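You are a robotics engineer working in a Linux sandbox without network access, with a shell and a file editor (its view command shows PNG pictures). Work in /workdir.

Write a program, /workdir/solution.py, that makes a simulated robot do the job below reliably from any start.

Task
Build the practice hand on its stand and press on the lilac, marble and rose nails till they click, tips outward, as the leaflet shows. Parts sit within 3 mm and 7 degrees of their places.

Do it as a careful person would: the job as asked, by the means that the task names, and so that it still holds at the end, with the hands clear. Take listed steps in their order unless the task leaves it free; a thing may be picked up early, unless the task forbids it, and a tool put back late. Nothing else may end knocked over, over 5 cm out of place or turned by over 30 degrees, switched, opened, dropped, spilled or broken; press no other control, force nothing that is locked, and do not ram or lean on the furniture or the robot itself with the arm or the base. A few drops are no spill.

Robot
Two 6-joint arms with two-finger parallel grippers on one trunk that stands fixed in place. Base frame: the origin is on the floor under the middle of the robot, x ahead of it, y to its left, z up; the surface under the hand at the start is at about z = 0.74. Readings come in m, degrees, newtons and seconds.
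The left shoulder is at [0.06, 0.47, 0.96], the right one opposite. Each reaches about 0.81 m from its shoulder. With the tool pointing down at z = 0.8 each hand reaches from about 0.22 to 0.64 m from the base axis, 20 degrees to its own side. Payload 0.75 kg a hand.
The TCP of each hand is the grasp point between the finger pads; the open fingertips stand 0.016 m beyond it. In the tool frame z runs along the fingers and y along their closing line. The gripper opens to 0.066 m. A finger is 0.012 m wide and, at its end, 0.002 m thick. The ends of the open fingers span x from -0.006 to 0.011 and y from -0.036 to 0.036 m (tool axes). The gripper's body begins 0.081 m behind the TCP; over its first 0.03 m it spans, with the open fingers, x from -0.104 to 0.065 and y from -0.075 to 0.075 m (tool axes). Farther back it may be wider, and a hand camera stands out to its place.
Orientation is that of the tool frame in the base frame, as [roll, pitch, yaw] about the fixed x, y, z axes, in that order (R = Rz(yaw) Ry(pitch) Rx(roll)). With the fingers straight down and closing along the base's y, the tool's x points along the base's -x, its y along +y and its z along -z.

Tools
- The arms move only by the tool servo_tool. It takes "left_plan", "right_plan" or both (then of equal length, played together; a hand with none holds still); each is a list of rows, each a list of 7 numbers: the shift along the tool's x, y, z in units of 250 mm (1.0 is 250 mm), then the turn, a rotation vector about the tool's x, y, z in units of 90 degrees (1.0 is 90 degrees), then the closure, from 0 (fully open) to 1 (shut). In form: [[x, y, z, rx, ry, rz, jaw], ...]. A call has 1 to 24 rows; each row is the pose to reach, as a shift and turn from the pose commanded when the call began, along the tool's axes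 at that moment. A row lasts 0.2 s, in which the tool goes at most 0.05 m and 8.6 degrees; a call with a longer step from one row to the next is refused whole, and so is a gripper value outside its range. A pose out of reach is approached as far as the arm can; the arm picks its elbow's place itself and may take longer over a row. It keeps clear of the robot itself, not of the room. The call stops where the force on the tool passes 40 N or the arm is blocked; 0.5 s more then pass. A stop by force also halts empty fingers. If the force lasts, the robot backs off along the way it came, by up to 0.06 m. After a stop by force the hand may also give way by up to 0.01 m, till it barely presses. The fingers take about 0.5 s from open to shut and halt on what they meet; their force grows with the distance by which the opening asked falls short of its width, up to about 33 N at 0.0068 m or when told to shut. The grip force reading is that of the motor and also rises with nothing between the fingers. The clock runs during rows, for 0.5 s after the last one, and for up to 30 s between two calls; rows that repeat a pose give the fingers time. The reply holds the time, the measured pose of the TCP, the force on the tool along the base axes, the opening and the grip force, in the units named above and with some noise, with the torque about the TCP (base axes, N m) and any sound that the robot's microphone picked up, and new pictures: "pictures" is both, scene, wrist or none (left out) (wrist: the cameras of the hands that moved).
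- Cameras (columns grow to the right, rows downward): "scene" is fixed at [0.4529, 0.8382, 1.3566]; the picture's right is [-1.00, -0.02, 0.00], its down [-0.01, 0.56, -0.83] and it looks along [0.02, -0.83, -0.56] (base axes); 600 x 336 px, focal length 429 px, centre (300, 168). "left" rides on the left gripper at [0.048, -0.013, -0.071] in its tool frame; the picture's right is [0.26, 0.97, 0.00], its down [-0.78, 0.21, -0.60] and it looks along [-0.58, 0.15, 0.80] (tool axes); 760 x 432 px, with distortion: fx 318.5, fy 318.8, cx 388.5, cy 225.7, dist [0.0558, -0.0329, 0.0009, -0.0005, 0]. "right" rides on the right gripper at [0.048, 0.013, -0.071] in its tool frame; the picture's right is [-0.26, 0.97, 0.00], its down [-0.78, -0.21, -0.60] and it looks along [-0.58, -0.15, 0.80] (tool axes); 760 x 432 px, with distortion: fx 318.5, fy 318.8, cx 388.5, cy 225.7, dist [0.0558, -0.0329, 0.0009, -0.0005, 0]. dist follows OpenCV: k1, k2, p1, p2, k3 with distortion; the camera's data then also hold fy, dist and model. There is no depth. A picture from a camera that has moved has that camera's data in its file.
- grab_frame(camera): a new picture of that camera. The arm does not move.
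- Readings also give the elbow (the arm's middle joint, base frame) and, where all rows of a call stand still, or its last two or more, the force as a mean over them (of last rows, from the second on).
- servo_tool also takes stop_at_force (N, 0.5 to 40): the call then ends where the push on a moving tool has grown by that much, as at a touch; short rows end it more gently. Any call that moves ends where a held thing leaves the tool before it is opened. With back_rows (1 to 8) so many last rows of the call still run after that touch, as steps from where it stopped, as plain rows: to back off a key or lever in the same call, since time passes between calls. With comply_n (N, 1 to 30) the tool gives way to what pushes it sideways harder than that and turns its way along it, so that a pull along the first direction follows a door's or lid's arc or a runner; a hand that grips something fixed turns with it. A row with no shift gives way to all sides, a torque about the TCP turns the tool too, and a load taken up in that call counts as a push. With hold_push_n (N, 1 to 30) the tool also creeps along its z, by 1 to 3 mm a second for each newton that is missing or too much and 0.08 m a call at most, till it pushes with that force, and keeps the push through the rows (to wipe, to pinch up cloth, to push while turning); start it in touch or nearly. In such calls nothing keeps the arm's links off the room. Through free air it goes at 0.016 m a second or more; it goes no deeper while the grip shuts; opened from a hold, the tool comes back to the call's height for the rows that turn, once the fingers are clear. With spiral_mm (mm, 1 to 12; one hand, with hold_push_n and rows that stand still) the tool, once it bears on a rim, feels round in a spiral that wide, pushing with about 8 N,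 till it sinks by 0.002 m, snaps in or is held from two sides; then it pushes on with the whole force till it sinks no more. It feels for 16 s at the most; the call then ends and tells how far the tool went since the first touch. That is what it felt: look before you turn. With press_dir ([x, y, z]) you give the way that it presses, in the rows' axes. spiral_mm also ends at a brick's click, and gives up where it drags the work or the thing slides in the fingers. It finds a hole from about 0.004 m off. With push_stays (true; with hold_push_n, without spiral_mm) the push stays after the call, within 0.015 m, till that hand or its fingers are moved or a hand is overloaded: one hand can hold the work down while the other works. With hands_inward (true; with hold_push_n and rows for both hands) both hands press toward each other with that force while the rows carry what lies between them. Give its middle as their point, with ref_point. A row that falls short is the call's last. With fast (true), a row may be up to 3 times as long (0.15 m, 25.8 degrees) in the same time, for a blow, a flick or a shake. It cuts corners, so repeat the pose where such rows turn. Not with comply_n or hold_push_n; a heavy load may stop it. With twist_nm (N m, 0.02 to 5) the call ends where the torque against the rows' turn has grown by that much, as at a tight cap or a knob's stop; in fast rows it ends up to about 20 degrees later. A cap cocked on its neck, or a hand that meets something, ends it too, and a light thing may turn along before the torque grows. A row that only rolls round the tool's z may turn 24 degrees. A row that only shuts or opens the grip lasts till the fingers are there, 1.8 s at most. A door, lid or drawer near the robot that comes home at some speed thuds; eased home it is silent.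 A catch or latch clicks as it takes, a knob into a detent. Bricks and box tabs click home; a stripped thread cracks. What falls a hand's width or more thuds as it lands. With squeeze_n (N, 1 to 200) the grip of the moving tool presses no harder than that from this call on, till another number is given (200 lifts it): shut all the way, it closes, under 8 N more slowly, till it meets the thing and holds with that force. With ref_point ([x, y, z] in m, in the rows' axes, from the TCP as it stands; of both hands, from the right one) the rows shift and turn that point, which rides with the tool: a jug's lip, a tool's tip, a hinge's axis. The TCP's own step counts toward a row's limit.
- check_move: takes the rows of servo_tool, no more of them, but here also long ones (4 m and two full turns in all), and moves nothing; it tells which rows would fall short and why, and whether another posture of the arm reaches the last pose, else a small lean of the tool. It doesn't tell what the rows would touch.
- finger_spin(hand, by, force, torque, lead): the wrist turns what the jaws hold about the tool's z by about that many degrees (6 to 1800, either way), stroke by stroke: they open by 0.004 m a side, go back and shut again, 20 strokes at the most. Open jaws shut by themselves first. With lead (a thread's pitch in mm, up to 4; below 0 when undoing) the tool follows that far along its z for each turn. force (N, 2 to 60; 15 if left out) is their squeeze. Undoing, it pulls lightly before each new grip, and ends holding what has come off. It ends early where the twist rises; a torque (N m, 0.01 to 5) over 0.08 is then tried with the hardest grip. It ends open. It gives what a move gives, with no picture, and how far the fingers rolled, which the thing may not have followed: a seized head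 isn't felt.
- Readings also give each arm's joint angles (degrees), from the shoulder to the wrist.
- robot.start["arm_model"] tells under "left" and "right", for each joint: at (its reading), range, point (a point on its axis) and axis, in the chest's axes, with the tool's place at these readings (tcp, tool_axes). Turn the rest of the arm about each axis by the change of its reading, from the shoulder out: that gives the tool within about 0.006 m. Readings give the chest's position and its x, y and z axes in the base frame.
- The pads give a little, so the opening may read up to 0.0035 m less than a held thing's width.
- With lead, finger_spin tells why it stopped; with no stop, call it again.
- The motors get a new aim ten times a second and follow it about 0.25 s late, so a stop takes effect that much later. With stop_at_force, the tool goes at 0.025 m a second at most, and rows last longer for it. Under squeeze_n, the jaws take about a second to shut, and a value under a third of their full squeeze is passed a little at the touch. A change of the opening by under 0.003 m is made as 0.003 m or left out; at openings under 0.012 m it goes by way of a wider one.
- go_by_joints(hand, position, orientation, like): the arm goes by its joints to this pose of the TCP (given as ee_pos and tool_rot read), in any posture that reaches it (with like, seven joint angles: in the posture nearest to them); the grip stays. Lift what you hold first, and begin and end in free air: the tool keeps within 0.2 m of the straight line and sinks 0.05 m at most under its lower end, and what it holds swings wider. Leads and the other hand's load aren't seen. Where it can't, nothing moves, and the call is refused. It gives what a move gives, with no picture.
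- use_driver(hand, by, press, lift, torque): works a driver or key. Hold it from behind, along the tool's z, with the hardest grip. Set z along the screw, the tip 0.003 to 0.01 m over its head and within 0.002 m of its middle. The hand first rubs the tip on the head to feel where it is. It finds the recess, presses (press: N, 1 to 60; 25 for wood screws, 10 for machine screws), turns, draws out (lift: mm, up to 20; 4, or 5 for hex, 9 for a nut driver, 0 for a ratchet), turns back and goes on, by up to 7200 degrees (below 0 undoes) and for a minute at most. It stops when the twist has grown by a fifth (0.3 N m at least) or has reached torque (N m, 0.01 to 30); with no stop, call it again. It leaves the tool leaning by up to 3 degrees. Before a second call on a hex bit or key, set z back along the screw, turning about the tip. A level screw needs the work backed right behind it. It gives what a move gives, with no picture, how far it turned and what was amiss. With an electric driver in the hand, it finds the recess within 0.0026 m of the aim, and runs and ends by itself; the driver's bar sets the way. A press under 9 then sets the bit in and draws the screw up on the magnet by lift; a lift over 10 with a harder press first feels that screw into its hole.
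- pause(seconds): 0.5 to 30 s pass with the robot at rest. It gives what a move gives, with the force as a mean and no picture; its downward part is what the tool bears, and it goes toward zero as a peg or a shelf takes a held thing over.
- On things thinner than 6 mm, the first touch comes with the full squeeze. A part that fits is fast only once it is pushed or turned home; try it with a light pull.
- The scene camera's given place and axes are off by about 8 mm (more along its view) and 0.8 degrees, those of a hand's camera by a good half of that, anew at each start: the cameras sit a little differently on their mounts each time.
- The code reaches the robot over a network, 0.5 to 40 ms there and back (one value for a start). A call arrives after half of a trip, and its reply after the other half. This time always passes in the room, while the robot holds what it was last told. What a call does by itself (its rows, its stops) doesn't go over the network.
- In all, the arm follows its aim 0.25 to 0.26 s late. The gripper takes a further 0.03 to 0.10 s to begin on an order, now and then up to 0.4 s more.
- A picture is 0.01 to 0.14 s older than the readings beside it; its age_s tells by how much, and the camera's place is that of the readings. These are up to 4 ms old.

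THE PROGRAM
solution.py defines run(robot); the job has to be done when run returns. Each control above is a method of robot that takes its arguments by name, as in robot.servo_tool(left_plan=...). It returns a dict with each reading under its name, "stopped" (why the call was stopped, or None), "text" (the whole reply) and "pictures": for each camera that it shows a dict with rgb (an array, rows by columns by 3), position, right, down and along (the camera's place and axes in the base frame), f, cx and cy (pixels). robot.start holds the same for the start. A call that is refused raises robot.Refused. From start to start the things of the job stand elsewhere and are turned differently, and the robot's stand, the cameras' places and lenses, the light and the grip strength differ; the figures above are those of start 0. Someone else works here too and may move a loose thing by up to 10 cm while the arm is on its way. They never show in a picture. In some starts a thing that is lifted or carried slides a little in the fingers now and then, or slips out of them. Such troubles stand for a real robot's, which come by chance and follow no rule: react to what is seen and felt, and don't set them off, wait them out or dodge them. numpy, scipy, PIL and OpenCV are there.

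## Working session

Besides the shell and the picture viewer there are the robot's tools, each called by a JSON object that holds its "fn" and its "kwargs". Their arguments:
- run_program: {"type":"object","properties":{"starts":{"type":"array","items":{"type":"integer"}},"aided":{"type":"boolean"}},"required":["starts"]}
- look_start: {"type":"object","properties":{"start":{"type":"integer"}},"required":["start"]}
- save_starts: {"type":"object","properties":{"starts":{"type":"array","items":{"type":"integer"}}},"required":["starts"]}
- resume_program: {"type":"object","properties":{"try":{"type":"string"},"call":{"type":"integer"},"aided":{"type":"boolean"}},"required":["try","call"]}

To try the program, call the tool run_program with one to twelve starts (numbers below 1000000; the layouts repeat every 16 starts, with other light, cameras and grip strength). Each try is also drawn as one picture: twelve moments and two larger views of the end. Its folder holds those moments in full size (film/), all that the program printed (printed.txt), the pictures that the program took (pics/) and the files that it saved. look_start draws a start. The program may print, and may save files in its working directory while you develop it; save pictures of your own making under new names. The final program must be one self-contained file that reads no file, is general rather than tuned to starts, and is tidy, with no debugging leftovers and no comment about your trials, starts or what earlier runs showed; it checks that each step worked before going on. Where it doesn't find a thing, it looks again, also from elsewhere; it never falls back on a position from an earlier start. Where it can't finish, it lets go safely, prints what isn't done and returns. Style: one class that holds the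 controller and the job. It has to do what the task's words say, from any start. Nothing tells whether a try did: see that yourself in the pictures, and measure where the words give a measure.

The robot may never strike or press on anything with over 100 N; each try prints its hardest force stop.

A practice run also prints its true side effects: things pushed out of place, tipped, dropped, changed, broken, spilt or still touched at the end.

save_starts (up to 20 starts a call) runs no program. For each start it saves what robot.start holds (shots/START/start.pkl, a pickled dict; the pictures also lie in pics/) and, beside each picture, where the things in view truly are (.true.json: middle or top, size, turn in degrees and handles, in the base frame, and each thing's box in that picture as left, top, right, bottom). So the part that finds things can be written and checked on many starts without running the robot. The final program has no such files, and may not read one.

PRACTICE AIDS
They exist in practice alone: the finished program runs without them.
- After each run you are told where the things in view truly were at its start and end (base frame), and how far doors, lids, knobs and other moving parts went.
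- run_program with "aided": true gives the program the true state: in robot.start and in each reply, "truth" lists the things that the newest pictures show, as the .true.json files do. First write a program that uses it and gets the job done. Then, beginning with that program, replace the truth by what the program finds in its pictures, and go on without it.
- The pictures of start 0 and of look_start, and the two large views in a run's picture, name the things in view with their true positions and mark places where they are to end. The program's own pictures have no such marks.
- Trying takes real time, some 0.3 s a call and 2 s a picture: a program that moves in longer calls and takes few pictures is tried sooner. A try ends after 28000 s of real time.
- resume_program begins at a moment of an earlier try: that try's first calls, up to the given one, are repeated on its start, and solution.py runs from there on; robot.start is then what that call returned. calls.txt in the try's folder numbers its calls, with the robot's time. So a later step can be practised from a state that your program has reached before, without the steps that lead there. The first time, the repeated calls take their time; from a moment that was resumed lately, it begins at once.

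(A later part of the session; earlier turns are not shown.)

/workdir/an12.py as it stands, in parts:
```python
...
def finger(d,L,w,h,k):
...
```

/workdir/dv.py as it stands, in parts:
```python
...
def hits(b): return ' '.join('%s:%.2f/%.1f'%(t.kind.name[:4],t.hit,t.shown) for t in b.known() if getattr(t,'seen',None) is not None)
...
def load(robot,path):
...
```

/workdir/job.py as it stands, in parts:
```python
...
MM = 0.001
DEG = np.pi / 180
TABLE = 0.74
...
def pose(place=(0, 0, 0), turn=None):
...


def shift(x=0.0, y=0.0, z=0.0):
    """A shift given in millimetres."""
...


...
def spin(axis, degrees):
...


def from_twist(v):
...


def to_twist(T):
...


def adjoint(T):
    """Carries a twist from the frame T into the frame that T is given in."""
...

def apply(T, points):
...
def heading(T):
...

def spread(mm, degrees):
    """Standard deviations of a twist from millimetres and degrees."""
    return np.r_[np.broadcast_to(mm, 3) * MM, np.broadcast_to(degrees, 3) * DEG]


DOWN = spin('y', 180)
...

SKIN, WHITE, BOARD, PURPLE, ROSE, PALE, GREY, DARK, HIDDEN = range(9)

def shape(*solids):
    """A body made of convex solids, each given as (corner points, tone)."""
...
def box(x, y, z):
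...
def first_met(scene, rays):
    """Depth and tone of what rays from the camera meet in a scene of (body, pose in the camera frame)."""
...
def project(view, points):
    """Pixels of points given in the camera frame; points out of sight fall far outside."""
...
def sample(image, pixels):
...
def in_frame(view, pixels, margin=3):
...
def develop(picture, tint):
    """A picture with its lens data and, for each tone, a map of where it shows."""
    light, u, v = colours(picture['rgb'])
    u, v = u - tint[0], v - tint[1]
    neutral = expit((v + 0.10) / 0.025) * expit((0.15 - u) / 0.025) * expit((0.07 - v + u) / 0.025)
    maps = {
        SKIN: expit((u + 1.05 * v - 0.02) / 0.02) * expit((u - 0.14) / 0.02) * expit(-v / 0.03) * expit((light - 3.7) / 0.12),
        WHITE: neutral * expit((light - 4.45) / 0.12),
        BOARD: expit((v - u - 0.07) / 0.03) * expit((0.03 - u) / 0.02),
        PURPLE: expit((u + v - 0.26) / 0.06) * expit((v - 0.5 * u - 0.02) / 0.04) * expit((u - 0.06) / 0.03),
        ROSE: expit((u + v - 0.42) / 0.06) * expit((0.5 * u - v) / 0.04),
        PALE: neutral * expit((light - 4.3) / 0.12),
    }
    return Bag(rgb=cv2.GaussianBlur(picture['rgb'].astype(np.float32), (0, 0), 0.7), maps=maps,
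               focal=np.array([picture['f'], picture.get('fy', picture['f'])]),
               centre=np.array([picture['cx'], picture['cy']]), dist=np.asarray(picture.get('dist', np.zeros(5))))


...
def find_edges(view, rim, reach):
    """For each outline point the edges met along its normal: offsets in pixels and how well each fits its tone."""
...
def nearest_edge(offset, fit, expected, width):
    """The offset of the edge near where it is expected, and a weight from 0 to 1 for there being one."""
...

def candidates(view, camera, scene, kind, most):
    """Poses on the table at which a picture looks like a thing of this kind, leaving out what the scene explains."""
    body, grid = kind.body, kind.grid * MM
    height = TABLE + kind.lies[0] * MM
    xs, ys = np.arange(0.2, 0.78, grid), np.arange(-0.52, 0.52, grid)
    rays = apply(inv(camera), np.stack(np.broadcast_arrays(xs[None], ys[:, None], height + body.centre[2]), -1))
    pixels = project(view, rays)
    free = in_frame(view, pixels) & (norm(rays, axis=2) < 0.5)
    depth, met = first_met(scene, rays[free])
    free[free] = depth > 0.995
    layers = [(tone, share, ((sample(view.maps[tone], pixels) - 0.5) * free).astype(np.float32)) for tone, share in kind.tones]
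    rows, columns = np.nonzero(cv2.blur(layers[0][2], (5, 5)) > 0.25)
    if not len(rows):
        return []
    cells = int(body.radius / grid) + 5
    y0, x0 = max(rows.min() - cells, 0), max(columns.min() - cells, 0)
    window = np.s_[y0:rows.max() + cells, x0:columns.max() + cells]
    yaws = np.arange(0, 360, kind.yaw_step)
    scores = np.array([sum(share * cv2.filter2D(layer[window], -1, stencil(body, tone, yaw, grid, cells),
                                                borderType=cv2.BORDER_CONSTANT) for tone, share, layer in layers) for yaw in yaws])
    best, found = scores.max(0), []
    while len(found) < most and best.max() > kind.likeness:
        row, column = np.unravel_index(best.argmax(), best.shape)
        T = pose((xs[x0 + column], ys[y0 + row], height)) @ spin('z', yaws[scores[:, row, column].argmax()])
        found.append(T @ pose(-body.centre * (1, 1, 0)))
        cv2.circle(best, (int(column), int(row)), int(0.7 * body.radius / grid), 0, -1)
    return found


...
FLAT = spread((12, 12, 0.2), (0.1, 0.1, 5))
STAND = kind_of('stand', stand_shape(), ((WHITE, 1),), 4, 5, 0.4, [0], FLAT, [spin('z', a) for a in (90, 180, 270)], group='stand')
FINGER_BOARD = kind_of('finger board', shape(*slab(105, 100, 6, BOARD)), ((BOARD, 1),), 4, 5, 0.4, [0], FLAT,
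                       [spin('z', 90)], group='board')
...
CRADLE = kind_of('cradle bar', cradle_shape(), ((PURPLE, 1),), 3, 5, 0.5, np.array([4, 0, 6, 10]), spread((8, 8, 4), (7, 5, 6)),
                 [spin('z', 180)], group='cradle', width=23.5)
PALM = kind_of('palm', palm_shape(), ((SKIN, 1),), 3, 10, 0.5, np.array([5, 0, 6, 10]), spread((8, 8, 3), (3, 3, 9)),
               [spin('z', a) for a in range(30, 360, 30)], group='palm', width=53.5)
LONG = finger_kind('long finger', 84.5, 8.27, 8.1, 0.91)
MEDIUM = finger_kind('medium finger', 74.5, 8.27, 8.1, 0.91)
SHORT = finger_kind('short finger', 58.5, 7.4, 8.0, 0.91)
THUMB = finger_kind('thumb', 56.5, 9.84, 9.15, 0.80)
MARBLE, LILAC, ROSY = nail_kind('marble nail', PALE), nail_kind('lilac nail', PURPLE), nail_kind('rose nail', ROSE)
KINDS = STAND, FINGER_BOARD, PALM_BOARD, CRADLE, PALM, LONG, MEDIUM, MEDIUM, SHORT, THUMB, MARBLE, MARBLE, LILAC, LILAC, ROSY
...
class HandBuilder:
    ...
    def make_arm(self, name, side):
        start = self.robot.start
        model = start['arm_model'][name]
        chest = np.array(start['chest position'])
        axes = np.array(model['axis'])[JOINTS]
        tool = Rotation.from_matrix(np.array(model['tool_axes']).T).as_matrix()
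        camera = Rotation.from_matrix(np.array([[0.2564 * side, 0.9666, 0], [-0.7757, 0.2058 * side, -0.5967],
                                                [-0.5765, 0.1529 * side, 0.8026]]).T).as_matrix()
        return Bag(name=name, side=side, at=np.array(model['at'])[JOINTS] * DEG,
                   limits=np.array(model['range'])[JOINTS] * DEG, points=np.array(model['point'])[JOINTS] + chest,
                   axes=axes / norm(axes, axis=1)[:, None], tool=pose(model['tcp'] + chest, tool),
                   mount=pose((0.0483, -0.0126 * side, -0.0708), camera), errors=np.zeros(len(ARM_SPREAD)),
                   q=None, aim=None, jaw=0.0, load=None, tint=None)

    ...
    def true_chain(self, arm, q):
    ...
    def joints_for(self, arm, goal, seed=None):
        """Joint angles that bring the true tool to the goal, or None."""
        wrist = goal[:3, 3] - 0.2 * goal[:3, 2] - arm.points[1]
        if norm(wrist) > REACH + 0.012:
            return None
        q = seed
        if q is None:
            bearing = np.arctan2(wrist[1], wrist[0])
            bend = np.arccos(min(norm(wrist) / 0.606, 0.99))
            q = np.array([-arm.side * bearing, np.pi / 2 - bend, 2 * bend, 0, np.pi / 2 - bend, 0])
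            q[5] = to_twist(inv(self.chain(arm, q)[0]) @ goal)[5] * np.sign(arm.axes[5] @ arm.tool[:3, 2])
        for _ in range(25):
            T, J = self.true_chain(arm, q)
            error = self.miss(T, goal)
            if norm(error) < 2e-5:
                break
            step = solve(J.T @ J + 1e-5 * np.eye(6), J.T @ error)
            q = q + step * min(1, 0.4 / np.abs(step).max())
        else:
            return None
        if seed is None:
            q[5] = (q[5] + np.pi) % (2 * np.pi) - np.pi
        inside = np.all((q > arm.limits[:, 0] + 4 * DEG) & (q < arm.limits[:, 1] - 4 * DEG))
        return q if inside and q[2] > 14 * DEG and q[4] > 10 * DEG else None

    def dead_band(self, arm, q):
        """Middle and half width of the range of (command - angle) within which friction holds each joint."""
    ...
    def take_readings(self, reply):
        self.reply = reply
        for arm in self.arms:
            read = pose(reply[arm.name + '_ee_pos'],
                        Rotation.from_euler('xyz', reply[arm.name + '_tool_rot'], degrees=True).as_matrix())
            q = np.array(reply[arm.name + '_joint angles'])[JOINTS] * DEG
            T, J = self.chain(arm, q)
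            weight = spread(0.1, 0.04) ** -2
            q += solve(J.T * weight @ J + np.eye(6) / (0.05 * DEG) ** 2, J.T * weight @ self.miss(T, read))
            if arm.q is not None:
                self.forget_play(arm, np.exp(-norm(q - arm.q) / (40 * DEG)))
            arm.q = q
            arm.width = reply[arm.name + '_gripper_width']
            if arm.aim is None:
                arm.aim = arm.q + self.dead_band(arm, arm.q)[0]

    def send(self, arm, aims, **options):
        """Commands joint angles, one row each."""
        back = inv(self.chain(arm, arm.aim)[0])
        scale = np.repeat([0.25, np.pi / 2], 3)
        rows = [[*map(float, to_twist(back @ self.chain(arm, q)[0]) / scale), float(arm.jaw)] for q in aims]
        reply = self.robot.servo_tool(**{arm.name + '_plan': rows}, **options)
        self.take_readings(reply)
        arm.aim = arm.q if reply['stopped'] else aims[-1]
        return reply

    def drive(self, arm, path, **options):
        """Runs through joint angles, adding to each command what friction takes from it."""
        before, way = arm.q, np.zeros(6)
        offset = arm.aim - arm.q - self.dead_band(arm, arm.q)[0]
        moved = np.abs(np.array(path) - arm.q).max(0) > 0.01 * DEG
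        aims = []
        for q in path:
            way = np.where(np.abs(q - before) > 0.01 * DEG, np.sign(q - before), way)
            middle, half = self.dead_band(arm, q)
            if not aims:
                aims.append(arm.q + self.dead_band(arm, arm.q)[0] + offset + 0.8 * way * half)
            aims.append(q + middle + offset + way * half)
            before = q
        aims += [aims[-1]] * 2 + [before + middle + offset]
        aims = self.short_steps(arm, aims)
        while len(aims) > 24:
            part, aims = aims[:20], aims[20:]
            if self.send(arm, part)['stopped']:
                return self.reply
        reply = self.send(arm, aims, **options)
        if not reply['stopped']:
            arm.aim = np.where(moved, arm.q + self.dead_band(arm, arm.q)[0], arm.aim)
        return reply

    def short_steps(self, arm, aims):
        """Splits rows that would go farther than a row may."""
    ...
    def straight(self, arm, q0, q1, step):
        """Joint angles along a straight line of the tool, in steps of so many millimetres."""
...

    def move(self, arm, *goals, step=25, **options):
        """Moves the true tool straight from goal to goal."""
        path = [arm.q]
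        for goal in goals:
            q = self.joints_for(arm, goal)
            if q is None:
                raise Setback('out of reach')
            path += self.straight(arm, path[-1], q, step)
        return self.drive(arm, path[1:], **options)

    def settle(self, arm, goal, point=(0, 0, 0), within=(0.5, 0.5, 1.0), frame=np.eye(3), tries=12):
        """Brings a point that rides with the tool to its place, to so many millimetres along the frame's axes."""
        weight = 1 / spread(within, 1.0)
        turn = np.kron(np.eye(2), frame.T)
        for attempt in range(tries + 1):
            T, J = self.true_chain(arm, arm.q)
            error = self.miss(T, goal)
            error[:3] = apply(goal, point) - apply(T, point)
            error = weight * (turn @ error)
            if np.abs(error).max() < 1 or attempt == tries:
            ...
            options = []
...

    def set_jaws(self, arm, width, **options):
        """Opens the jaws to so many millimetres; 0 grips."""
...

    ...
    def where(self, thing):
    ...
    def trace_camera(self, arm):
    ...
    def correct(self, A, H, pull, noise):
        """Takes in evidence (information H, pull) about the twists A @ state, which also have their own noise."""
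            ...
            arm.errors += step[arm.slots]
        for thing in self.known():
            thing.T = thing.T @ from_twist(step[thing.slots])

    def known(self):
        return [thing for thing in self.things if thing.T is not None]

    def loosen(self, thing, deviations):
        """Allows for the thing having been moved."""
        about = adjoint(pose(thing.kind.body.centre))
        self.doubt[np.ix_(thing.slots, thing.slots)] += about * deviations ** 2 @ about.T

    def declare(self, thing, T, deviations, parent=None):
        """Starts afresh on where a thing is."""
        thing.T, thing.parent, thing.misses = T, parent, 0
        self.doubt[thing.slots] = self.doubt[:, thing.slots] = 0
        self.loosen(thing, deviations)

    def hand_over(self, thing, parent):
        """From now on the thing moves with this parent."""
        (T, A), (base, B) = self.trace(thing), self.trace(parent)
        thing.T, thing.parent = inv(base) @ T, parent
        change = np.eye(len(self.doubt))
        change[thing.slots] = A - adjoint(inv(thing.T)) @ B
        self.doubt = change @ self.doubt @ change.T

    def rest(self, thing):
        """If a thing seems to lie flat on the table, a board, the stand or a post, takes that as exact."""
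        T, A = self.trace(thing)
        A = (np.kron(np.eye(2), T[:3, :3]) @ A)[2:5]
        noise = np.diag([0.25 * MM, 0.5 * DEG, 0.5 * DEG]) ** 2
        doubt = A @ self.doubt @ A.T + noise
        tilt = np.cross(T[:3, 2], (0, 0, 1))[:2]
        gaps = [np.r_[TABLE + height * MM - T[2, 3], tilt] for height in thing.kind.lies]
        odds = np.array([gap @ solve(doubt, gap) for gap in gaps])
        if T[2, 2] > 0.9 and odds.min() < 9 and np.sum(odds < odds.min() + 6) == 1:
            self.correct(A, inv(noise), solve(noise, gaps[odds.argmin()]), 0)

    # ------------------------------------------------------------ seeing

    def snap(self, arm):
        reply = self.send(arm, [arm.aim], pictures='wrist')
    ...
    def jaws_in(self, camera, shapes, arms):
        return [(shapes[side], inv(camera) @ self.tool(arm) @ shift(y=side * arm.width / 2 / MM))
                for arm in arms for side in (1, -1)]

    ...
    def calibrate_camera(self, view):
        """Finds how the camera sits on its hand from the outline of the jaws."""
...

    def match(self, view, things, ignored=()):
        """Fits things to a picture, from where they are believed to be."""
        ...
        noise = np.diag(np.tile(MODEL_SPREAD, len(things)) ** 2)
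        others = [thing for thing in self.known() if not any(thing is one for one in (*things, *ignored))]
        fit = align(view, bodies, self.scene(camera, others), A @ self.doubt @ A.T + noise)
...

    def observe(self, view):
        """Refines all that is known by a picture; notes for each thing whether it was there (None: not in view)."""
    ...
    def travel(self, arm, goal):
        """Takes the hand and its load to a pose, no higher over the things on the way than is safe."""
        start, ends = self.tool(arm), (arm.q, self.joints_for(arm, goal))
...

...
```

View /workdir/v/a.png

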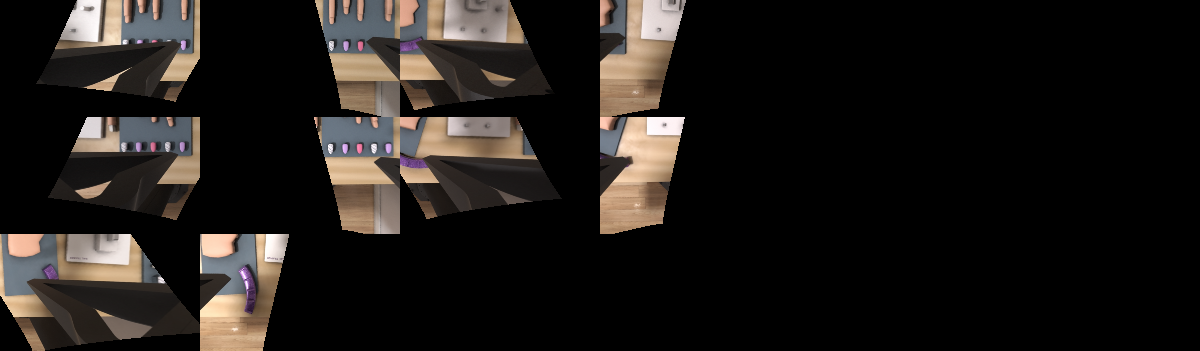

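```bash
cd /workdir && cp -r src src_v1 && cp job.py job_v1.py && python3 - <<'P'
import re
def sub(f,a,b):
    s=open('src/'+f).read();assert s.count(a)==1,(f,a,s.count(a));open('src/'+f,'w').write(s.replace(a,b))
sub('a_base.py','''def spread(''','''def above(T, mm):
    return shift(z=mm) @ T


def spread(''')
sub('b2_pictures.py','''def candidates(view, camera, scene, kind, most):''','''def candidates(view, camera, scene, kind, most, leaflet):''')
sub('b2_pictures.py','''    free = in_frame(view, pixels) & (norm(rays, axis=2) < 0.5)
''','''    free = in_frame(view, pixels) & (norm(rays, axis=2) < 0.5)
    if leaflet is not None:
        free &= (xs[None] < leaflet[0] + 0.03) | (np.abs(ys[:, None] - leaflet[1]) > 0.26)
''')
sub('b2_pictures.py','''        PALE: neutral * expit((light - 4.3) / 0.12),
''','''        PALE: neutral * expit((light - 4.3) / 0.12),
        WOOD: ((np.abs(u - 0.19) < 0.07) & (np.abs(v + 0.235) < 0.09) & (light > 4.3)).astype(np.float32),
''')
sub('b1_shapes.py','SKIN, WHITE, BOARD, PURPLE, ROSE, PALE, GREY, DARK, HIDDEN = range(9)','SKIN, WHITE, BOARD, PURPLE, ROSE, PALE, WOOD, GREY, DARK, HIDDEN = range(10)')
open('src/b2_pictures.py','a').write('''

def edge_votes(view, camera, scene, xs):
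    """For each x, in how many places the table top is seen to end there."""
    rays = apply(inv(camera), np.stack(np.broadcast_arrays(xs[:, None], np.arange(-0.4, 0.4, 0.006), TABLE), -1))
    pixels = project(view, rays)
    free = in_frame(view, pixels)
    free[free] = np.isinf(first_met(scene, rays[free])[0])
    free = cv2.erode(free.astype(np.uint8), np.ones((11, 3), np.uint8))
    log = np.log(sample(view.rgb, pixels) + 8)
    change = norm(log - np.roll(log, 3, 0), axis=2)
    return (free * np.roll(sample(view.maps[WOOD], pixels), -1, 0) * (change > 0.2)).sum(1)
''')
P
cat > src/b4_grips.py <<'P'
# ---------------------------------------------------------------- the gripper's shape and its grips (mm)

TIP = shift(3, 0, 16)
PAD_BEYOND_TIP = 1.7
WRIST = np.array([0, 0, -0.2])
HOUSING = np.vstack([box(np.linspace(-104, 65, 9), np.linspace(-75, 75, 7), (-81, -111)),
                     box((33, 63), (-28, 0, 28), (-60, -85)), box((-45, 0, 45), (-45, 0, 45), (-160, -210))]) * MM
BLADE = np.array([(x, y, z) for z, left, right, inner, outer in
                  (np.array([16, -1.9, 8, 0, 1.75]) + share * np.array([-58, -20.7, 11.5, 5.6, 25]) for share in np.linspace(0, 1, 14) ** 2)
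                  for x in np.linspace(left, right, 5) for y in (inner, outer)]) * MM


def jaw_points(width):
    return np.vstack([(BLADE + (0, width * MM / 2, 0)) * (1, side, 1) for side in (1, -1)])


OTHER_HAND = shape((box((-114, 75), (-85, 85), (-71, -121)), DARK), (box((-65, 75), (-65, 65), (-121, -260)), DARK),
                   (np.vstack([jaw_points(30) / MM, box((-40, 70), (-45, 45), (-81,))]), DARK))


def distance_to(body, points):
    """How far points, given in the body's frame, at least lie outside it."""
    return np.maximum.reduceat(points @ body.planes[:, :3].T + body.planes[:, 3], body.first, axis=1).min()


def grips_at(spots, watched=(0, 0, 0), askew=False):
    """Tool poses in a part's frame for spots (x, y, z of the fingertips, heading, cost), flipped and leant.

    A grip costs more if the camera faces away from the watched point. Askew grips only serve to bring a part nearer.
    """
    grips = []
    for (x, y, z, yaw, cost), flip, lean in product(spots, (0, 180), range(-48, 49, 8)):
        T = shift(x, y, z + 5 * abs(np.sin(lean * DEG))) @ spin('z', yaw + flip) @ spin('y', -lean) @ DOWN @ inv(TIP)
        blind = apply(inv(T), np.array(watched) * MM)[0] > 20 * MM
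        grips.append(Bag(T=T, cost=cost + (lean / 20) ** 2 + 2 * blind, askew=askew))
    return grips


def grips_for(kind):
    if kind is STAND:
        return grips_at([(-10, 21, 28, 90, 0), (-10, 21, 28, 0, 0)], (-10, 21, 28))
    if kind is CRADLE:
        return grips_at([(126 * np.sin(a * DEG), 120 - 126 * np.cos(a * DEG), 5, a, (a / 8) ** 2) for a in (0, 7, -7, 14, -14)])
    if kind is PALM:
        return grips_at([(0.5, 51, 7, 90, 0)])
    if kind.group == 'nail':
        return grips_at([(0, 4, 0.9, 90, 0)], (0, 40, 0)) + grips_at([(0, 0, 0.9, 90 + a, 12) for a in (25, -25)], askew=True)
    spots = [(0, -y, z, 90, ((y - 28) / 12) ** 2 + cost) for y in np.arange(22, kind.length - 22, 9) for z, cost in ((-4, 0), (-1, 4))]
    return grips_at(spots, (0, 16, 0)) + grips_at([(0, -28, -4, 90 + a, abs(a) / 2) for a in (20, -20, 40, -40)], askew=True)


for _kind in (STAND, *KINDS[3:]):
    _kind.grips = grips_for(_kind)
PALM_HOLDS = grips_at([(x, y, 24.1 + PAD_BEYOND_TIP, yaw, cost) for yaw in range(0, 180, 20)
                       for x, y, cost in ((0, -15, 0), (18, -22, 0.5), (-18, -22, 0.5), (0, -38, 1), (0, 12, 0.5))], (0, -15, 24))
P
cat > src/b5_steps.py <<'P'
# ---------------------------------------------------------------- the leaflet's steps (mm)

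def finger_seat(angle):
    return shift(0, 22.9, 12) @ spin('z', angle) @ shift(y=-88.3)


def nail_seat(finger):
    return shift(0, 6.5 - finger.length, 3.5)


# name, kind of part, what it goes on, its seat in the frame of that
STEPS = (
    ('cradle bar', CRADLE, 'stand', shift(-10, -68.2, 8.8)),
    ('palm', PALM, 'stand', shift(-10.3, 28.0, 23.5)),
    ('middle finger', LONG, 'palm', finger_seat(7)),
    ('index finger', MEDIUM, 'palm', finger_seat(21)),
    ('ring finger', MEDIUM, 'palm', finger_seat(-7)),
    ('little finger', SHORT, 'palm', finger_seat(-21)),
    ('thumb', THUMB, 'palm', shift(47.3, -18.6, 12) @ spin('z', 52)),
    ('middle nail', MARBLE, 'middle finger', nail_seat(LONG)),
    ('ring nail', MARBLE, 'ring finger', nail_seat(MEDIUM)),
    ('index nail', LILAC, 'index finger', nail_seat(MEDIUM)),
    ('little nail', LILAC, 'little finger', nail_seat(SHORT)),
    ('thumb nail', ROSY, 'thumb', nail_seat(THUMB)),
)

# out: the way that a part comes off; depth: how far it engages; point: where it engages; way: stations before the seat
FITS = {
    'cradle': Bag(out=np.array([0, 0, 1]), depth=8.3, point=(0, 0, 0), way=((0, 0, 28), (0, 0, 13))),
    'palm': Bag(out=np.array([0, 0, 1]), depth=14.5, point=(0, -7, 0), way=((0, 0, 34), (0, 0, 19))),
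    'finger': Bag(out=np.array([0, -1, 0]), depth=16.5, point=(0, 16, 0), way=((0, -24, 18), (0, -21, 2))),
    'nail': Bag(out=np.array([0, 0, 1]), depth=1, point=(0, 0, 0), way=((0, -2, 20), (0, -1, 7))),
}
P
cat > src/c_head.py <<'P'
# ---------------------------------------------------------------- the robot

JOINTS = [0, 1, 3, 4, 5, 6]
REACH = 0.590
STIFFNESS = np.array([3, 3.3, 6.6, 0.4, 1.0, 0.14]) / DEG
JITTER = np.array([0.06, 0.14, 0.2, 0.17, 0.2, 0.15]) * DEG
WOBBLE = spread(0.5, 0.2)
ARM_SPREAD = np.r_[np.array([2, 1.5, 1.5, 3, 3, 3]) * DEG, spread(2, 0.5), 0.03, 0.03, 0.03, WOBBLE, spread(5, 0.5)]
MODEL_SPREAD = spread(0.15, 0.15)
GROUPS = 'stand', 'board', 'palm', 'cradle', 'finger', 'nail'


class Setback(Exception):
    """A step did not work out and has to be begun again."""


class HandBuilder:
    def __init__(self, robot):
        self.robot = robot
        self.left, self.right = self.arms = self.make_arm('left', 1), self.make_arm('right', -1)
        self.things = [Bag(kind=kind, T=None, parent=None, last=None, seen=None, hit=0, shown=0) for kind in KINDS]
        self.stand = self.things[0]
        end = 0
        for item, size in [(arm, len(ARM_SPREAD)) for arm in self.arms] + [(thing, 6) for thing in self.things]:
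            item.slots = np.arange(end, end + size)
            end += size
        self.doubt = np.diag(np.r_[ARM_SPREAD, ARM_SPREAD, np.zeros(6 * len(KINDS))] ** 2)
        self.steps = {'stand': Bag(name='stand', thing=self.stand, on=None, done=True)}
        for name, kind, on, seat in STEPS:
            self.steps[name] = Bag(name=name, kind=kind, on=self.steps[on], seat=seat, fit=FITS[kind.group],
                                   thing=None, done=False, failures=0)
        self.table_edge = self.leaflet = None
        self.clicks = 0
        self.take_readings(robot.start)
P
python3 - <<'P'
import os;os.chdir('/workdir')
def sub(f,a,b):
    s=open('src/'+f).read();assert s.count(a)==1,(f,a,s.count(a));open('src/'+f,'w').write(s.replace(a,b))
f='d_arm.py'
sub(f,"wrist = goal[:3, 3] - 0.2 * goal[:3, 2] - arm.points[1]","wrist = apply(goal, WRIST) - arm.points[1]")
sub(f,"jaw=0.0, load=None, tint=None)","jaw=0.0, push=0, load=None, tint=None)")
sub(f,'''        self.reply = reply
''','''        self.reply = reply
        self.clicks += any(line.startswith('heard') and ('snap' in line or 'click' in line) for line in reply['text'].splitlines())
''')
sub(f,'''            arm.width = reply[arm.name + '_gripper_width']
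''','''            arm.width = reply[arm.name + '_gripper_width'] / MM
''')
sub(f,'''        arm.aim = arm.q if reply['stopped'] else aims[-1]
        return reply
''','''        arm.aim = arm.q if reply['stopped'] else aims[-1]
        if arm.load and arm.jaw == 1 and (arm.width < 2 or 'left the tool' in (reply['stopped'] or '')):
            thing, arm.load = arm.load, None
            self.lose(thing)
            raise Setback(f'the {thing.kind.name} slipped out')
        if reply['stopped']:
            raise Setback(f'the {arm.name} hand was stopped')
        return reply
''')
sub(f,'''    def drive(self, arm, path, **options):''','''    def drive(self, arm, path):''')
sub(f,'''            part, aims = aims[:20], aims[20:]
            if self.send(arm, part)['stopped']:
                return self.reply
        reply = self.send(arm, aims, **options)
        if not reply['stopped']:
            arm.aim = np.where(moved, arm.q + self.dead_band(arm, arm.q)[0], arm.aim)
        return reply
''','''            self.send(arm, aims[:20])
            aims = aims[20:]
        self.send(arm, aims)
        arm.aim = np.where(moved, arm.q + self.dead_band(arm, arm.q)[0], arm.aim)
''')
s=open('src/'+f).read()
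i=s.index('    def move(self');j=s.index('    def settle(self')
s=s[:i]+'''    def move(self, arm, goal, step=6):
        """Moves the true tool straight to a pose."""
        q = self.joints_for(arm, goal, arm.q)
        if q is None:
            raise Setback('out of reach')
        self.drive(arm, self.straight(arm, arm.q, q, step))

'''+s[j:]
i=s.index('    def set_jaws(self')
s=s[:i]+'''    def press(self, arm, goal, point, force):
        """Bears down with a point that rides with the tool, keeping it over its place; tells how far below that it is (mm)."""
        T, J = self.true_chain(arm, arm.q)
        level = self.joints_for(arm, above(goal, (apply(T, point) - apply(goal, point))[2] / MM), arm.q)
        step = np.zeros(6) if level is None else 0.5 * (level - arm.q)
        kick = 0.5 * self.dead_band(arm, arm.q)[1] * np.sign(step) * (np.abs(step) > 0.05 * DEG)
        step += J.T @ np.r_[0, 0, -1, np.cross(T[:3, :3] @ point, (0, 0, -1))] * (force - arm.push) / STIFFNESS
        arm.push = force
        self.send(arm, [arm.aim + step * k / 3 + kick for k in (1, 2, 3, 3, 3)] + [arm.aim + step])
        return (apply(goal, point) - apply(self.tool(arm), point))[2] / MM

    def relax(self, arm):
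        """Takes a push off without moving."""
        if arm.push:
            arm.push, step = 0, arm.q + self.dead_band(arm, arm.q)[0] - arm.aim
            self.send(arm, self.short_steps(arm, [arm.aim + step * k / 4 for k in (1, 2, 3, 4)]))

    def set_jaws(self, arm, width):
        """Opens the jaws to so many millimetres; 0 grips."""
        jaw = float(np.clip(1 - width / 66, 0, 1))
        if jaw != arm.jaw:
            arm.jaw = jaw
            self.send(arm, [arm.aim])
            if width == 0:
                self.send(arm, [arm.aim] * 2)
'''
open('src/'+f,'w').write(s)
f='e_see.py'
sub(f,'''    def known(self):
        return [thing for thing in self.things if thing.T is not None]

    def loosen(self, thing, deviations):
        """Allows for the thing having been moved."""
        about = adjoint(pose(thing.kind.body.centre))
''','''    def family(self, parent):
        """All things that move with a thing or an arm, or with None all those on the table."""
        children = [thing for thing in self.things if thing.T is not None and thing.parent is parent]
        return [member for child in children for member in (child, *self.family(child))]

    def known(self):
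        return self.family(None) + self.family(self.left) + self.family(self.right)

    def lose(self, thing):
        thing.last = apply(self.where(thing), thing.kind.body.centre)
        thing.T = thing.parent = None

    def loosen(self, thing, deviations, frame=None):
        """Allows for the thing having been moved, about its middle or about a frame given in its own."""
        about = adjoint(pose(thing.kind.body.centre) if frame is None else frame)
''')
sub(f,"thing.T, thing.parent, thing.misses = T, parent, 0","thing.T, thing.parent = T, parent")
sub(f,"shift(y=side * arm.width / 2 / MM)","shift(y=side * arm.width / 2)")
sub(f,"def match(self, view, things, ignored=()):","def match(self, view, things):")
sub(f,"for one in (*things, *ignored))]","for one in things)]")
s=open('src/'+f).read()
i=s.index('''        for thing in self.known():
            if thing.seen is False and''')
s=s[:i]+'''        for thing in self.known():
            if thing.seen is False and thing.shown > 0.6 and thing.parent is None and thing is not self.stand:
                self.lose(thing)

    def look(self, arm):
        view = self.snap(arm)
        if arm.load:
            self.follow_load(view)
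        self.observe(view)
        self.discover(view)
        return view

    def try_pose(self, view, thing, T, deviations, parent=None, frame=None):
        """How well a picture bears out a thing at about this pose; changes nothing."""
        kept = thing.T, thing.parent, self.doubt.copy()
        self.declare(thing, T, deviations, parent, frame)
        fit = self.match(view, [thing, *self.family(thing)])
        rim = fit.rims[0]
        score = np.mean([hit for hit, own in zip(fit.hits, fit.rims) if len(own.J) > 15]) if len(rim.J) > 15 else 0
        if thing.kind is STAND and score and len(fit.rims) == 1:
            marks = rim.tone == GREY
            found = nearest_edge(*find_edges(view, rim, 4), np.zeros(len(marks)), 2.0)[1][marks]
            score = min(score, 0.2 + found.sum() / max(len(found), 20))
        middle = apply(inv(self.trace_camera(view.arm)[0]) @ self.where(thing) @ from_twist(fit.twists[0]), thing.kind.body.centre)
        thing.T, thing.parent, self.doubt = kept
        return Bag(score=score, shown=rim.shown, T=T, fitted=T @ from_twist(fit.twists[0]), kind=thing.kind, middle=middle)

    def follow_load(self, view):
        """Allows for a held thing having slid or swung between the pads."""
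        arm, thing = view.arm, view.arm.load
        pads, play = inv(thing.T) @ TIP, spread((3, 0.4, 3), (1, 6, 1))
        self.loosen(thing, play / 3, pads)
        hit = self.match(view, [thing]).hits[0]
        if hit < max(thing.hit - 0.06, 0.45):
            slides = [shift(x=x) @ TIP @ spin('y', swing) @ inv(TIP) for x, swing in product((0, 7, -7), (0, 15, -15))]
            best = max((self.try_pose(view, thing, slide @ thing.T, play, arm, pads) for slide in slides), key=lambda trial: trial.score)
            if best.score > hit + 0.05:
                self.declare(thing, best.fitted, play / 2, arm, pads)

    def discover(self, view):
        """Looks in a picture for things that have not been found."""
        for group in GROUPS:
            camera = self.trace_camera(view.arm)[0]
            lost = [thing for thing in self.things if thing.T is None and thing.kind.group == group]
            scene = self.scene(camera, [thing for thing in self.known() if thing.kind.group not in ('stand', 'board')])
            trials = []
            for thing in {thing.kind.name: thing for thing in lost}.values():
                for T in candidates(view, camera, scene, thing.kind, 5 if group in ('finger', 'nail') else 2, self.leaflet):
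                    variants = [np.eye(4)] + (thing.kind.variants if group != 'finger' else [])
                    trials.append(max((self.try_pose(view, thing, T @ variant, thing.kind.doubt) for variant in variants),
                                      key=lambda trial: trial.score))
            taken = []
            for trial in sorted(trials, key=lambda trial: -trial.score):
                apart = [norm(np.cross(trial.middle, other)) / norm(other) for other in taken]
                if trial.score < 0.5 or min(apart, default=1) < (0.1 if group == 'board' else 0.014):
                    continue
                taken.append(trial.middle)
                thing = next((thing for thing in lost if thing.kind is trial.kind and thing.T is None), None)
                if thing and trial.shown > (0.9 if group in ('finger', 'nail') else 0.4):
                    self.adopt(view, thing, trial)

    def adopt(self, view, thing, trial):
        self.declare(thing, trial.T, thing.kind.doubt)
        self.correct(*self.match(view, [thing]).evidence)
        thing.seen, thing.hit, thing.shown = True, trial.score, trial.shown
        if thing is self.stand and self.leaflet is None:
            self.leaflet = thing.T[:2, 3] + (0.12, 0.03)
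'''
s=s.replace("def declare(self, thing, T, deviations, parent=None):","def declare(self, thing, T, deviations, parent=None, frame=None):").replace('''        self.doubt[thing.slots] = self.doubt[:, thing.slots] = 0
        self.loosen(thing, deviations)''','''        self.doubt[thing.slots] = self.doubt[:, thing.slots] = 0
        self.loosen(thing, deviations, frame)''')
open('src/'+f,'w').write(s)
P
cat > src/f_plan.py <<'P'
    # ------------------------------------------------------------ planning

    def other(self, arm):
        return self.left if arm is self.right else self.right

    def room(self, points, obstacles):
        """Least distance (mm) of points from the obstacles."""
        least = 0.1
        for body, T in obstacles:
            near = points[norm(points - apply(T, body.centre), axis=1) < body.radius + 0.02]
            if len(near):
                least = min(least, distance_to(body, apply(inv(T), near)))
        return least / MM

    def obstacles(self, but=None):
        """Body and pose of all known things, but for one and what is on it."""
        ignored = [but, *self.family(but)] if but else []
        return [(thing.kind.body, self.where(thing)) for thing in self.known() if not any(thing is one for one in ignored)]

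    def stretch(self, arm, wrists):
        """How awkward places of the wrist are to reach."""
        reach = norm(wrists - arm.points[1], axis=-1)
        return np.where((reach > REACH) | (reach < 0.2), np.inf, (np.maximum(reach - 0.54, 0) / 0.02) ** 2)

    def strain(self, arm, tool, width, obstacles, own=()):
        """How awkward a tool pose is, with jaws so wide; infinite where it is out of reach or meets something."""
        stretch = self.stretch(arm, apply(tool, WRIST))
        if np.isinf(stretch):
            return np.inf
        housing, jaws = apply(tool, HOUSING), apply(tool, jaw_points(width))
        housing_room = min(self.room(housing, [*obstacles, *own]), (housing[:, 2].min() - TABLE) / MM - 4)
        jaw_room = self.room(jaws, obstacles)
        q = self.joints_for(arm, tool) if housing_room > 2 and jaw_room > -1.5 else None
        if q is None:
            return np.inf
        into_leaflet = housing[:, 0] - max(self.leaflet[0], tool[0, 3] + 0.02) - 0.4 * (housing[:, 2] - TABLE)
        margins = np.minimum(q - arm.limits[:, 0], arm.limits[:, 1] - q) / DEG
        return stretch + (max(0, 20 - housing_room) / 6) ** 2 + max(0, 2 - jaw_room) ** 2 + (max(0, into_leaflet.max()) / 0.01) ** 2 + \
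            np.sum((np.maximum(0, 20 - margins) / 10) ** 2) + (max(0, 30 - q[4] / DEG) / 10) ** 2

    def strains(self, thing, grips, T):
        """The strain for each arm and grip on a thing at a pose."""
        obstacles, body, width = self.obstacles(thing), thing.kind.body, min(thing.kind.width + 6, 66)
        return np.array([[self.strain(arm, T @ grip.T, width, obstacles, [(body, T)]) for grip in grips] for arm in self.arms])

    def cheapest(self, costs, grips):
        k, g = np.unravel_index(costs.argmin(), costs.shape)
        return Bag(cost=costs[k, g], arm=self.arms[k], grip=grips[g], put=None)

    def seat_of(self, step):
        """Where a part belongs, also before what it goes on is there."""
        return (self.where(step.on.thing) if step.on.done else self.seat_of(step.on)) @ step.seat

    def fitting_costs(self, step, thing):
        """For each arm and grip, how awkward it is to fit the part with it."""
        seat, grips = self.seat_of(step), thing.kind.grips
        costs = np.array([np.inf if grip.askew else grip.cost for grip in grips]) + self.strains(thing, grips, seat)
        wrists = np.array([apply(seat @ shift(*step.fit.way[0]) @ grip.T, WRIST) for grip in grips])
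        return np.where([np.isinf(self.stretch(arm, wrists)) for arm in self.arms], np.inf, costs)

    def plan(self, step, thing):
        """The arm and grip to take a part with; put is where the tool sets it down if that grip cannot fit it."""
        T, grips = self.where(thing), thing.kind.grips
        roll = 90 * round(np.arctan2(-T[2, 0], T[2, 2]) / (90 * DEG)) if thing.kind.group == 'finger' else 0
        take, give = self.strains(thing, grips, T @ spin('y', -roll)), self.fitting_costs(step, thing)
        best = self.cheapest(take + give + (np.inf if roll else 0), grips)
        if best.cost > RELAY_COST + 3 and not self.engaged(step, thing):
            righting = shift(z=RIGHTING_DROP) @ spin('y', -RIGHTING_ROLL * np.sign(roll)) if roll else np.eye(4)
            relay = self.plan_relay(thing, grips, take + [grip.cost for grip in grips], give, righting)
            best = min(best, relay, key=lambda plan: plan.cost)
        best.hold = spin('y', -roll) @ best.grip.T
        return best

    def free_places(self, thing):
        """Poses at which a part would lie on a flat, empty spot."""
        grid, body = 0.004, thing.kind.body
        xs, ys = np.arange(self.table_edge + 0.012, self.leaflet[0], grid), np.arange(-0.3, 0.4, grid)
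        floor = np.stack(np.broadcast_arrays(xs[:, None], ys, TABLE), -1)
        eye = np.array([0.4, 0, 20.0])
        others = [(own, inv(pose(eye)) @ T) for own, T in self.obstacles(thing)]
        heights = np.maximum((1 - first_met(others, floor.reshape(-1, 3) - eye)[0]) * (eye[2] - TABLE), 0).reshape(floor.shape[:2])
        for board in (board for board in self.known() if board.kind is FINGER_BOARD):
            heights[np.abs(apply(inv(board.T), floor)[..., :2]).max(2) < 0.105] = 1
        heights = np.pad(heights, 1, constant_values=1)
        low, high = body.points.min(0) - 0.012, body.points.max(0) + 0.012
        footprint = box(np.linspace(low[0], high[0], 12), np.linspace(low[1], high[1], 16), (0,))
        places = []
        for x, y, yaw in product(xs[::4], ys[::6], range(0, 360, 30)):
            T = pose((x, y, TABLE)) @ spin('z', yaw) @ pose(-body.centre * (1, 1, 0))
            cells = np.clip(np.round((apply(T, footprint)[:, :2] - (xs[0], ys[0])) / grid).astype(int) + 1, 0, np.array(heights.shape) - 1)
            under = heights[cells[:, 0], cells[:, 1]]
            if under.max() < 0.012 and np.ptp(under) < 0.0015:
                places.append(above(T, (under.max() - body.points[:, 2].min()) / MM))
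        return np.array(places).reshape(-1, 4, 4)

    def plan_relay(self, thing, grips, take, give, righting=np.eye(4)):
        """Finds a place to set a part down, from which it can be taken with a grip that fits it."""
        places, obstacles, width = self.free_places(thing), self.obstacles(thing), min(thing.kind.width + 10, 66)
        legs = []
        for costs, tools in (take, [righting @ grip.T for grip in grips]), (give, [grip.T for grip in thing.kind.grips]):
            wrists = np.einsum('pij,gj->pgi', places[:, :3, :3], [apply(T, WRIST) for T in tools]) + places[:, None, :3, 3]
            rough = np.stack([self.stretch(arm, wrists) for arm in self.arms], 1) + costs
            legs.append((rough.reshape(len(places), costs.size), costs, tools))
        best = Bag(cost=np.inf, grip=grips[0])
        detour = 3 * norm(places[:, :3, 3] - self.where(thing)[:3, 3], axis=1)
        bounds = RELAY_COST + detour + sum(rough.min(1) for rough, _, _ in legs)
        for p in np.argsort(bounds)[:300]:
            if bounds[p] >= best.cost - 1:
                break
            choices = []
            for rough, costs, tools in legs:
                options = [np.unravel_index(i, costs.shape) for i in np.argsort(rough[p])[:4]]
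                choices.append(min((costs[k, g] + self.strain(self.arms[k], places[p] @ tools[g], width, obstacles), k, g) for k, g in options))
            cost, k, g = choices[0]
            cost += choices[1][0] + detour[p] + RELAY_COST
            if cost < best.cost:
                best = Bag(cost=cost, arm=self.arms[k], grip=grips[g], put=places[p] @ righting @ grips[g].T)
        return best

    def plan_hold(self, arm, busy):
        """A pose in which shut jaws hold the palm down, clear of the other hand at its poses."""
        palm = self.steps['palm'].thing
        T, obstacles = self.where(palm), self.obstacles(palm) + self.family_shapes(palm) + [(OTHER_HAND, tool) for tool in busy]
        bounds = [hold.cost + self.stretch(arm, apply(T @ hold.T, WRIST)) for hold in PALM_HOLDS]
        best = Bag(cost=np.inf)
        for k in np.argsort(bounds):
            if bounds[k] >= best.cost:
                break
            tool = T @ PALM_HOLDS[k].T
            cost = PALM_HOLDS[k].cost + max(self.strain(arm, above(tool, mm), 0, obstacles, [(PALM.body, T)]) for mm in (0, 30))
            if cost < best.cost:
                best = Bag(cost=cost, T=PALM_HOLDS[k].T)
        return best

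    def family_shapes(self, thing):
        return [(member.kind.body, self.where(member)) for member in self.family(thing)]

    def best_stand_shift(self):
        """How far to pull the stand so that both arms reach the work on it."""
        T, obstacles = self.where(self.stand), self.obstacles(self.stand)
        jobs = [(self.seat_of(step), [grip for grip in step.kind.grips if not grip.askew], self.arms) for step in self.work()]
        jobs += [(self.seat_of(self.steps['palm']), PALM_HOLDS, [arm]) for arm in self.arms]
        jobs = [(np.array([apply(seat @ grip.T, WRIST) for grip in grips]), [grip.cost for grip in grips], arms) for seat, grips, arms in jobs]
        plate = apply(T, box(np.linspace(-90, 90, 19), np.linspace(-100, 100, 21), (3,)) * MM)

        def cost(move):
            effort = sum(min(30, *((self.stretch(arm, wrists + move) + costs).min() for arm in arms)) for wrists, costs, arms in jobs)
            overlap = max(0, -min(self.room(plate + move * share, obstacles) for share in (0.3, 0.6, 1)))
            overhang = max(0, self.table_edge - (plate + move)[:, 0].min()) / MM
            return effort + 3 * overlap + overhang + (3 + norm(move) / 0.012) * move.any()

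        return min((np.array([x, y, 0]) * MM for x in range(0, -181, -15) for y in (0, 10, -10, 20, -20, 35, -35)), key=cost)

    def vantage(self, arm, target, distance, yaw):
        """A pose from which the camera looks down at the target, at about this heading, or None."""
        best = np.inf, None
        for turn, pitch in product((0, 25, -25, 50, -50), (-20, -5, 10, 25)):
            T = self.aim_camera(arm, spin('z', yaw + turn) @ spin('y', -pitch) @ DOWN, target, distance)
            cost = (turn / 40) ** 2 + ((pitch + 15) / 25) ** 2
            if cost < best[0]:
                best = min(best, (cost + self.strain(arm, T, 66, []), T), key=lambda option: option[0])
        return best[1]

    def aim_camera(self, arm, turn, target, distance):
        """The pose with this turn from which the camera shows the target clear of the jaws."""
        sight = np.array([-0.42, 0.1 * arm.side, 0.9])
        return pose(target - turn[:3, :3] @ (sight / norm(sight) * distance + arm.mount[:3, 3]), turn[:3, :3])
P
python3 - <<'P'
import os;os.chdir('/workdir')
def sub(f,a,b):
    s=open('src/'+f).read();assert s.count(a)==1,(f,a,s.count(a));open('src/'+f,'w').write(s.replace(a,b))
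sub('c_head.py',"GROUPS =","RELAY_COST = 8\nRIGHTING_ROLL, RIGHTING_DROP = 58, 13\nGROUPS =")
sub('b3_kinds.py',"(90, 180, 270)], group='stand')","(90, 180, 270)], group='stand', width=36)")
sub('f_plan.py',"max(self.leaflet[0], tool[0, 3] + 0.02)","max(0.55 if self.leaflet is None else self.leaflet[0], tool[0, 3] + 0.02)")
P
cat > src/g_handle.py <<'P'
    # ------------------------------------------------------------ handling

    def travel(self, arm, goal):
        """Takes the hand and its load to a pose, no higher over the things on the way than is safe."""
        start, ends = self.tool(arm), (arm.q, self.joints_for(arm, goal))
        if ends[1] is None:
            raise Setback('out of reach')
        points = np.vstack([HOUSING, jaw_points(arm.width)[::3]])
        if arm.load:
            points = np.vstack([points, apply(arm.load.T, arm.load.kind.body.points)])
        obstacles = self.obstacles(arm.load)
        way = [start] + [self.true_chain(arm, q)[0] for q in self.straight(arm, *ends, 12)]
        lowest = np.array([apply(T, points)[:, 2].min() for T in way])
        for height in TABLE + np.arange(30, 130, 10) * MM:
            raised = [above(T, max(height - low, 0) / MM) for T, low in zip(way, lowest)]
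            if all(self.room(apply(T, points), obstacles) > 12 for T in raised):
                break
        path = [arm.q]
        for T in [*raised[:-1:3], raised[-1], goal]:
            q = self.joints_for(arm, T, path[-1])
            if q is not None and np.abs(q - path[-1]).max() > 0.05 * DEG:
                path += self.straight(arm, path[-1], q, 30)
        self.drive(arm, path[1:] + [ends[1]])

    def rise(self, arm, mm):
        """Lifts the hand straight up, or draws it back if it cannot reach that."""
        T = self.tool(arm)
        for goal in above(T, mm), above(T, mm / 2) @ shift(z=-mm / 2), T @ shift(z=-mm):
            if self.joints_for(arm, goal, arm.q) is not None:
                return self.move(arm, goal, 8)

    def park(self, arm):
        goal = pose((0.31, 0.36 * arm.side, 0.95)) @ DOWN
        if norm(self.tool(arm)[:3, 3] - goal[:3, 3]) > 0.05:
            self.travel(arm, goal)

    def inspect(self, target, distance, yaw=0, arm=None):
        """Looks down at a place, with the given arm or the nearer one."""
        nearer = self.left if target[1] > 0 else self.right
        for arm in [arm] if arm else (nearer, self.other(nearer)):
            goal = self.vantage(arm, np.array([*target[:2], TABLE + 0.01]), distance, -arm.side * yaw)
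            if goal is not None:
                self.park(self.other(arm))
                if not arm.load:
                    self.set_jaws(arm, 66)
                self.travel(arm, goal)
                return self.look(arm)

    def opening(self, tool, thing):
        """The widest that the jaws should open around a thing without touching its neighbours."""
        widths = np.minimum(thing.kind.width + np.array([14, 11, 8, 6]), 66)
        return next((width for width in widths if self.room(apply(tool, jaw_points(width)), self.obstacles(thing)) > 1.5), widths[-1])

    def confirm(self, thing, expected):
        """Makes sure that the last look showed a thing about where it was expected."""
        if thing.T is not None and not thing.seen and thing.shown > 0.25:
            self.lose(thing)
        if thing.T is None or np.any(np.abs(to_twist(inv(expected) @ self.where(thing))) > spread(9, 12)):
            raise Setback(f'the {thing.kind.name} is not where it was')
        if thing.parent is None and thing is not self.stand:
            self.rest(thing)

    def grasp(self, thing, plan):
        """Takes hold of a thing, looking at it twice on the way."""
        arm, expected = plan.arm, self.where(thing)
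        self.park(self.other(arm))
        self.set_jaws(arm, 66)
        hover = self.aim_camera(arm, expected @ plan.hold, apply(expected, thing.kind.body.centre), 0.155 + thing.kind.body.radius / 3)
        self.travel(arm, hover if self.joints_for(arm, hover) is not None else above(expected @ plan.hold, 50))
        self.loosen(thing, spread((2, 2, 0.5), (1, 1, 3)))
        view = self.look(arm)
        if thing.T is not None and thing.parent is None and thing is not self.stand:
            self.reconsider(view, thing)
        self.confirm(thing, expected)
        tool = self.where(thing) @ plan.hold
        height = next((mm for mm in (22, 30, 38) if self.room(apply(above(tool, mm), jaw_points(66)), self.obstacles()) > 6), 46)
        self.move(arm, above(tool, height), 10)
        self.look(arm)
        self.confirm(thing, expected)
        tool = self.where(thing) @ plan.hold
        self.set_jaws(arm, 45 if plan.grip.askew else self.opening(tool, thing))
        self.settle(arm, above(tool, height - 6), within=(1, 1, 3))
        self.move(arm, above(tool, 2), 5)
        self.settle(arm, tool, TIP[:3, 3], (0.8, 0.8, 0.7), tries=6)
        self.set_jaws(arm, 0)
        if not (arm.width > 8 and (plan.grip.askew or thing is self.stand or abs(arm.width + 1.5 - thing.kind.width) < 4)):
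            self.set_jaws(arm, arm.width + 25)
            raise Setback(f'the jaws did not close on the {thing.kind.name} as they should')
        self.hand_over(thing, arm)
        self.loosen(thing, spread((0.7, 1.5, 0.7), (2, 1.5, 2.5)), inv(thing.T) @ TIP)
        arm.load = thing

    def reconsider(self, view, thing):
        """Tries whether a close picture shows a thing turned otherwise, or another kind of finger."""
        T, kind = thing.T, thing.kind
        own = self.try_pose(view, thing, T, kind.doubt / 2)
        rivals = [self.try_pose(view, thing, T @ variant, kind.doubt / 2) for variant in kind.variants]
        best = max(rivals, key=lambda trial: trial.score)
        if best.score > own.score + 0.02 and best.score > 0.5:
            self.adopt(view, thing, best)

    def let_go(self, arm, parent=None, rise=35):
        thing = arm.load
        self.relax(arm)
        width = 66 if thing is self.stand else max(self.opening(self.tool(arm), thing), arm.width + 7)
        arm.load = None
        self.hand_over(thing, parent)
        self.set_jaws(arm, width)
        self.rise(arm, rise)
        self.set_jaws(arm, 66)

    def put_down(self, arm, tool):
        """Sets the held part down with the tool at this pose and finds out how it lies."""
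        thing = arm.load
        self.travel(arm, above(tool, 12))
        self.settle(arm, above(tool, 8), within=(3, 3, 1.5), tries=3)
        self.move(arm, above(tool, 1), 4)
        self.settle(arm, above(tool, 0.5), TIP[:3, 3], (3, 3, 1), tries=3)
        self.let_go(arm)
        self.lose(thing)
        self.inspect(thing.last, 0.19, 30, arm)

    def set_aside(self, arm, step):
        """Puts a part down that cannot be fitted as it is held."""
        thing = arm.load
        take = np.array([[0 if one is arm else np.inf] for one in self.arms])
        plan = self.plan_relay(thing, [Bag(T=inv(thing.T))], take, np.minimum(self.fitting_costs(step, thing), 50))
        if np.isinf(plan.cost):
            low = apply(self.where(thing), thing.kind.body.points)
            drop = next(mm for mm in range(400) if self.room(low - (0, 0, mm * MM), self.obstacles(thing)) < 3 or low[:, 2].min() - mm * MM < TABLE)
            plan.put = above(self.tool(arm), -drop)
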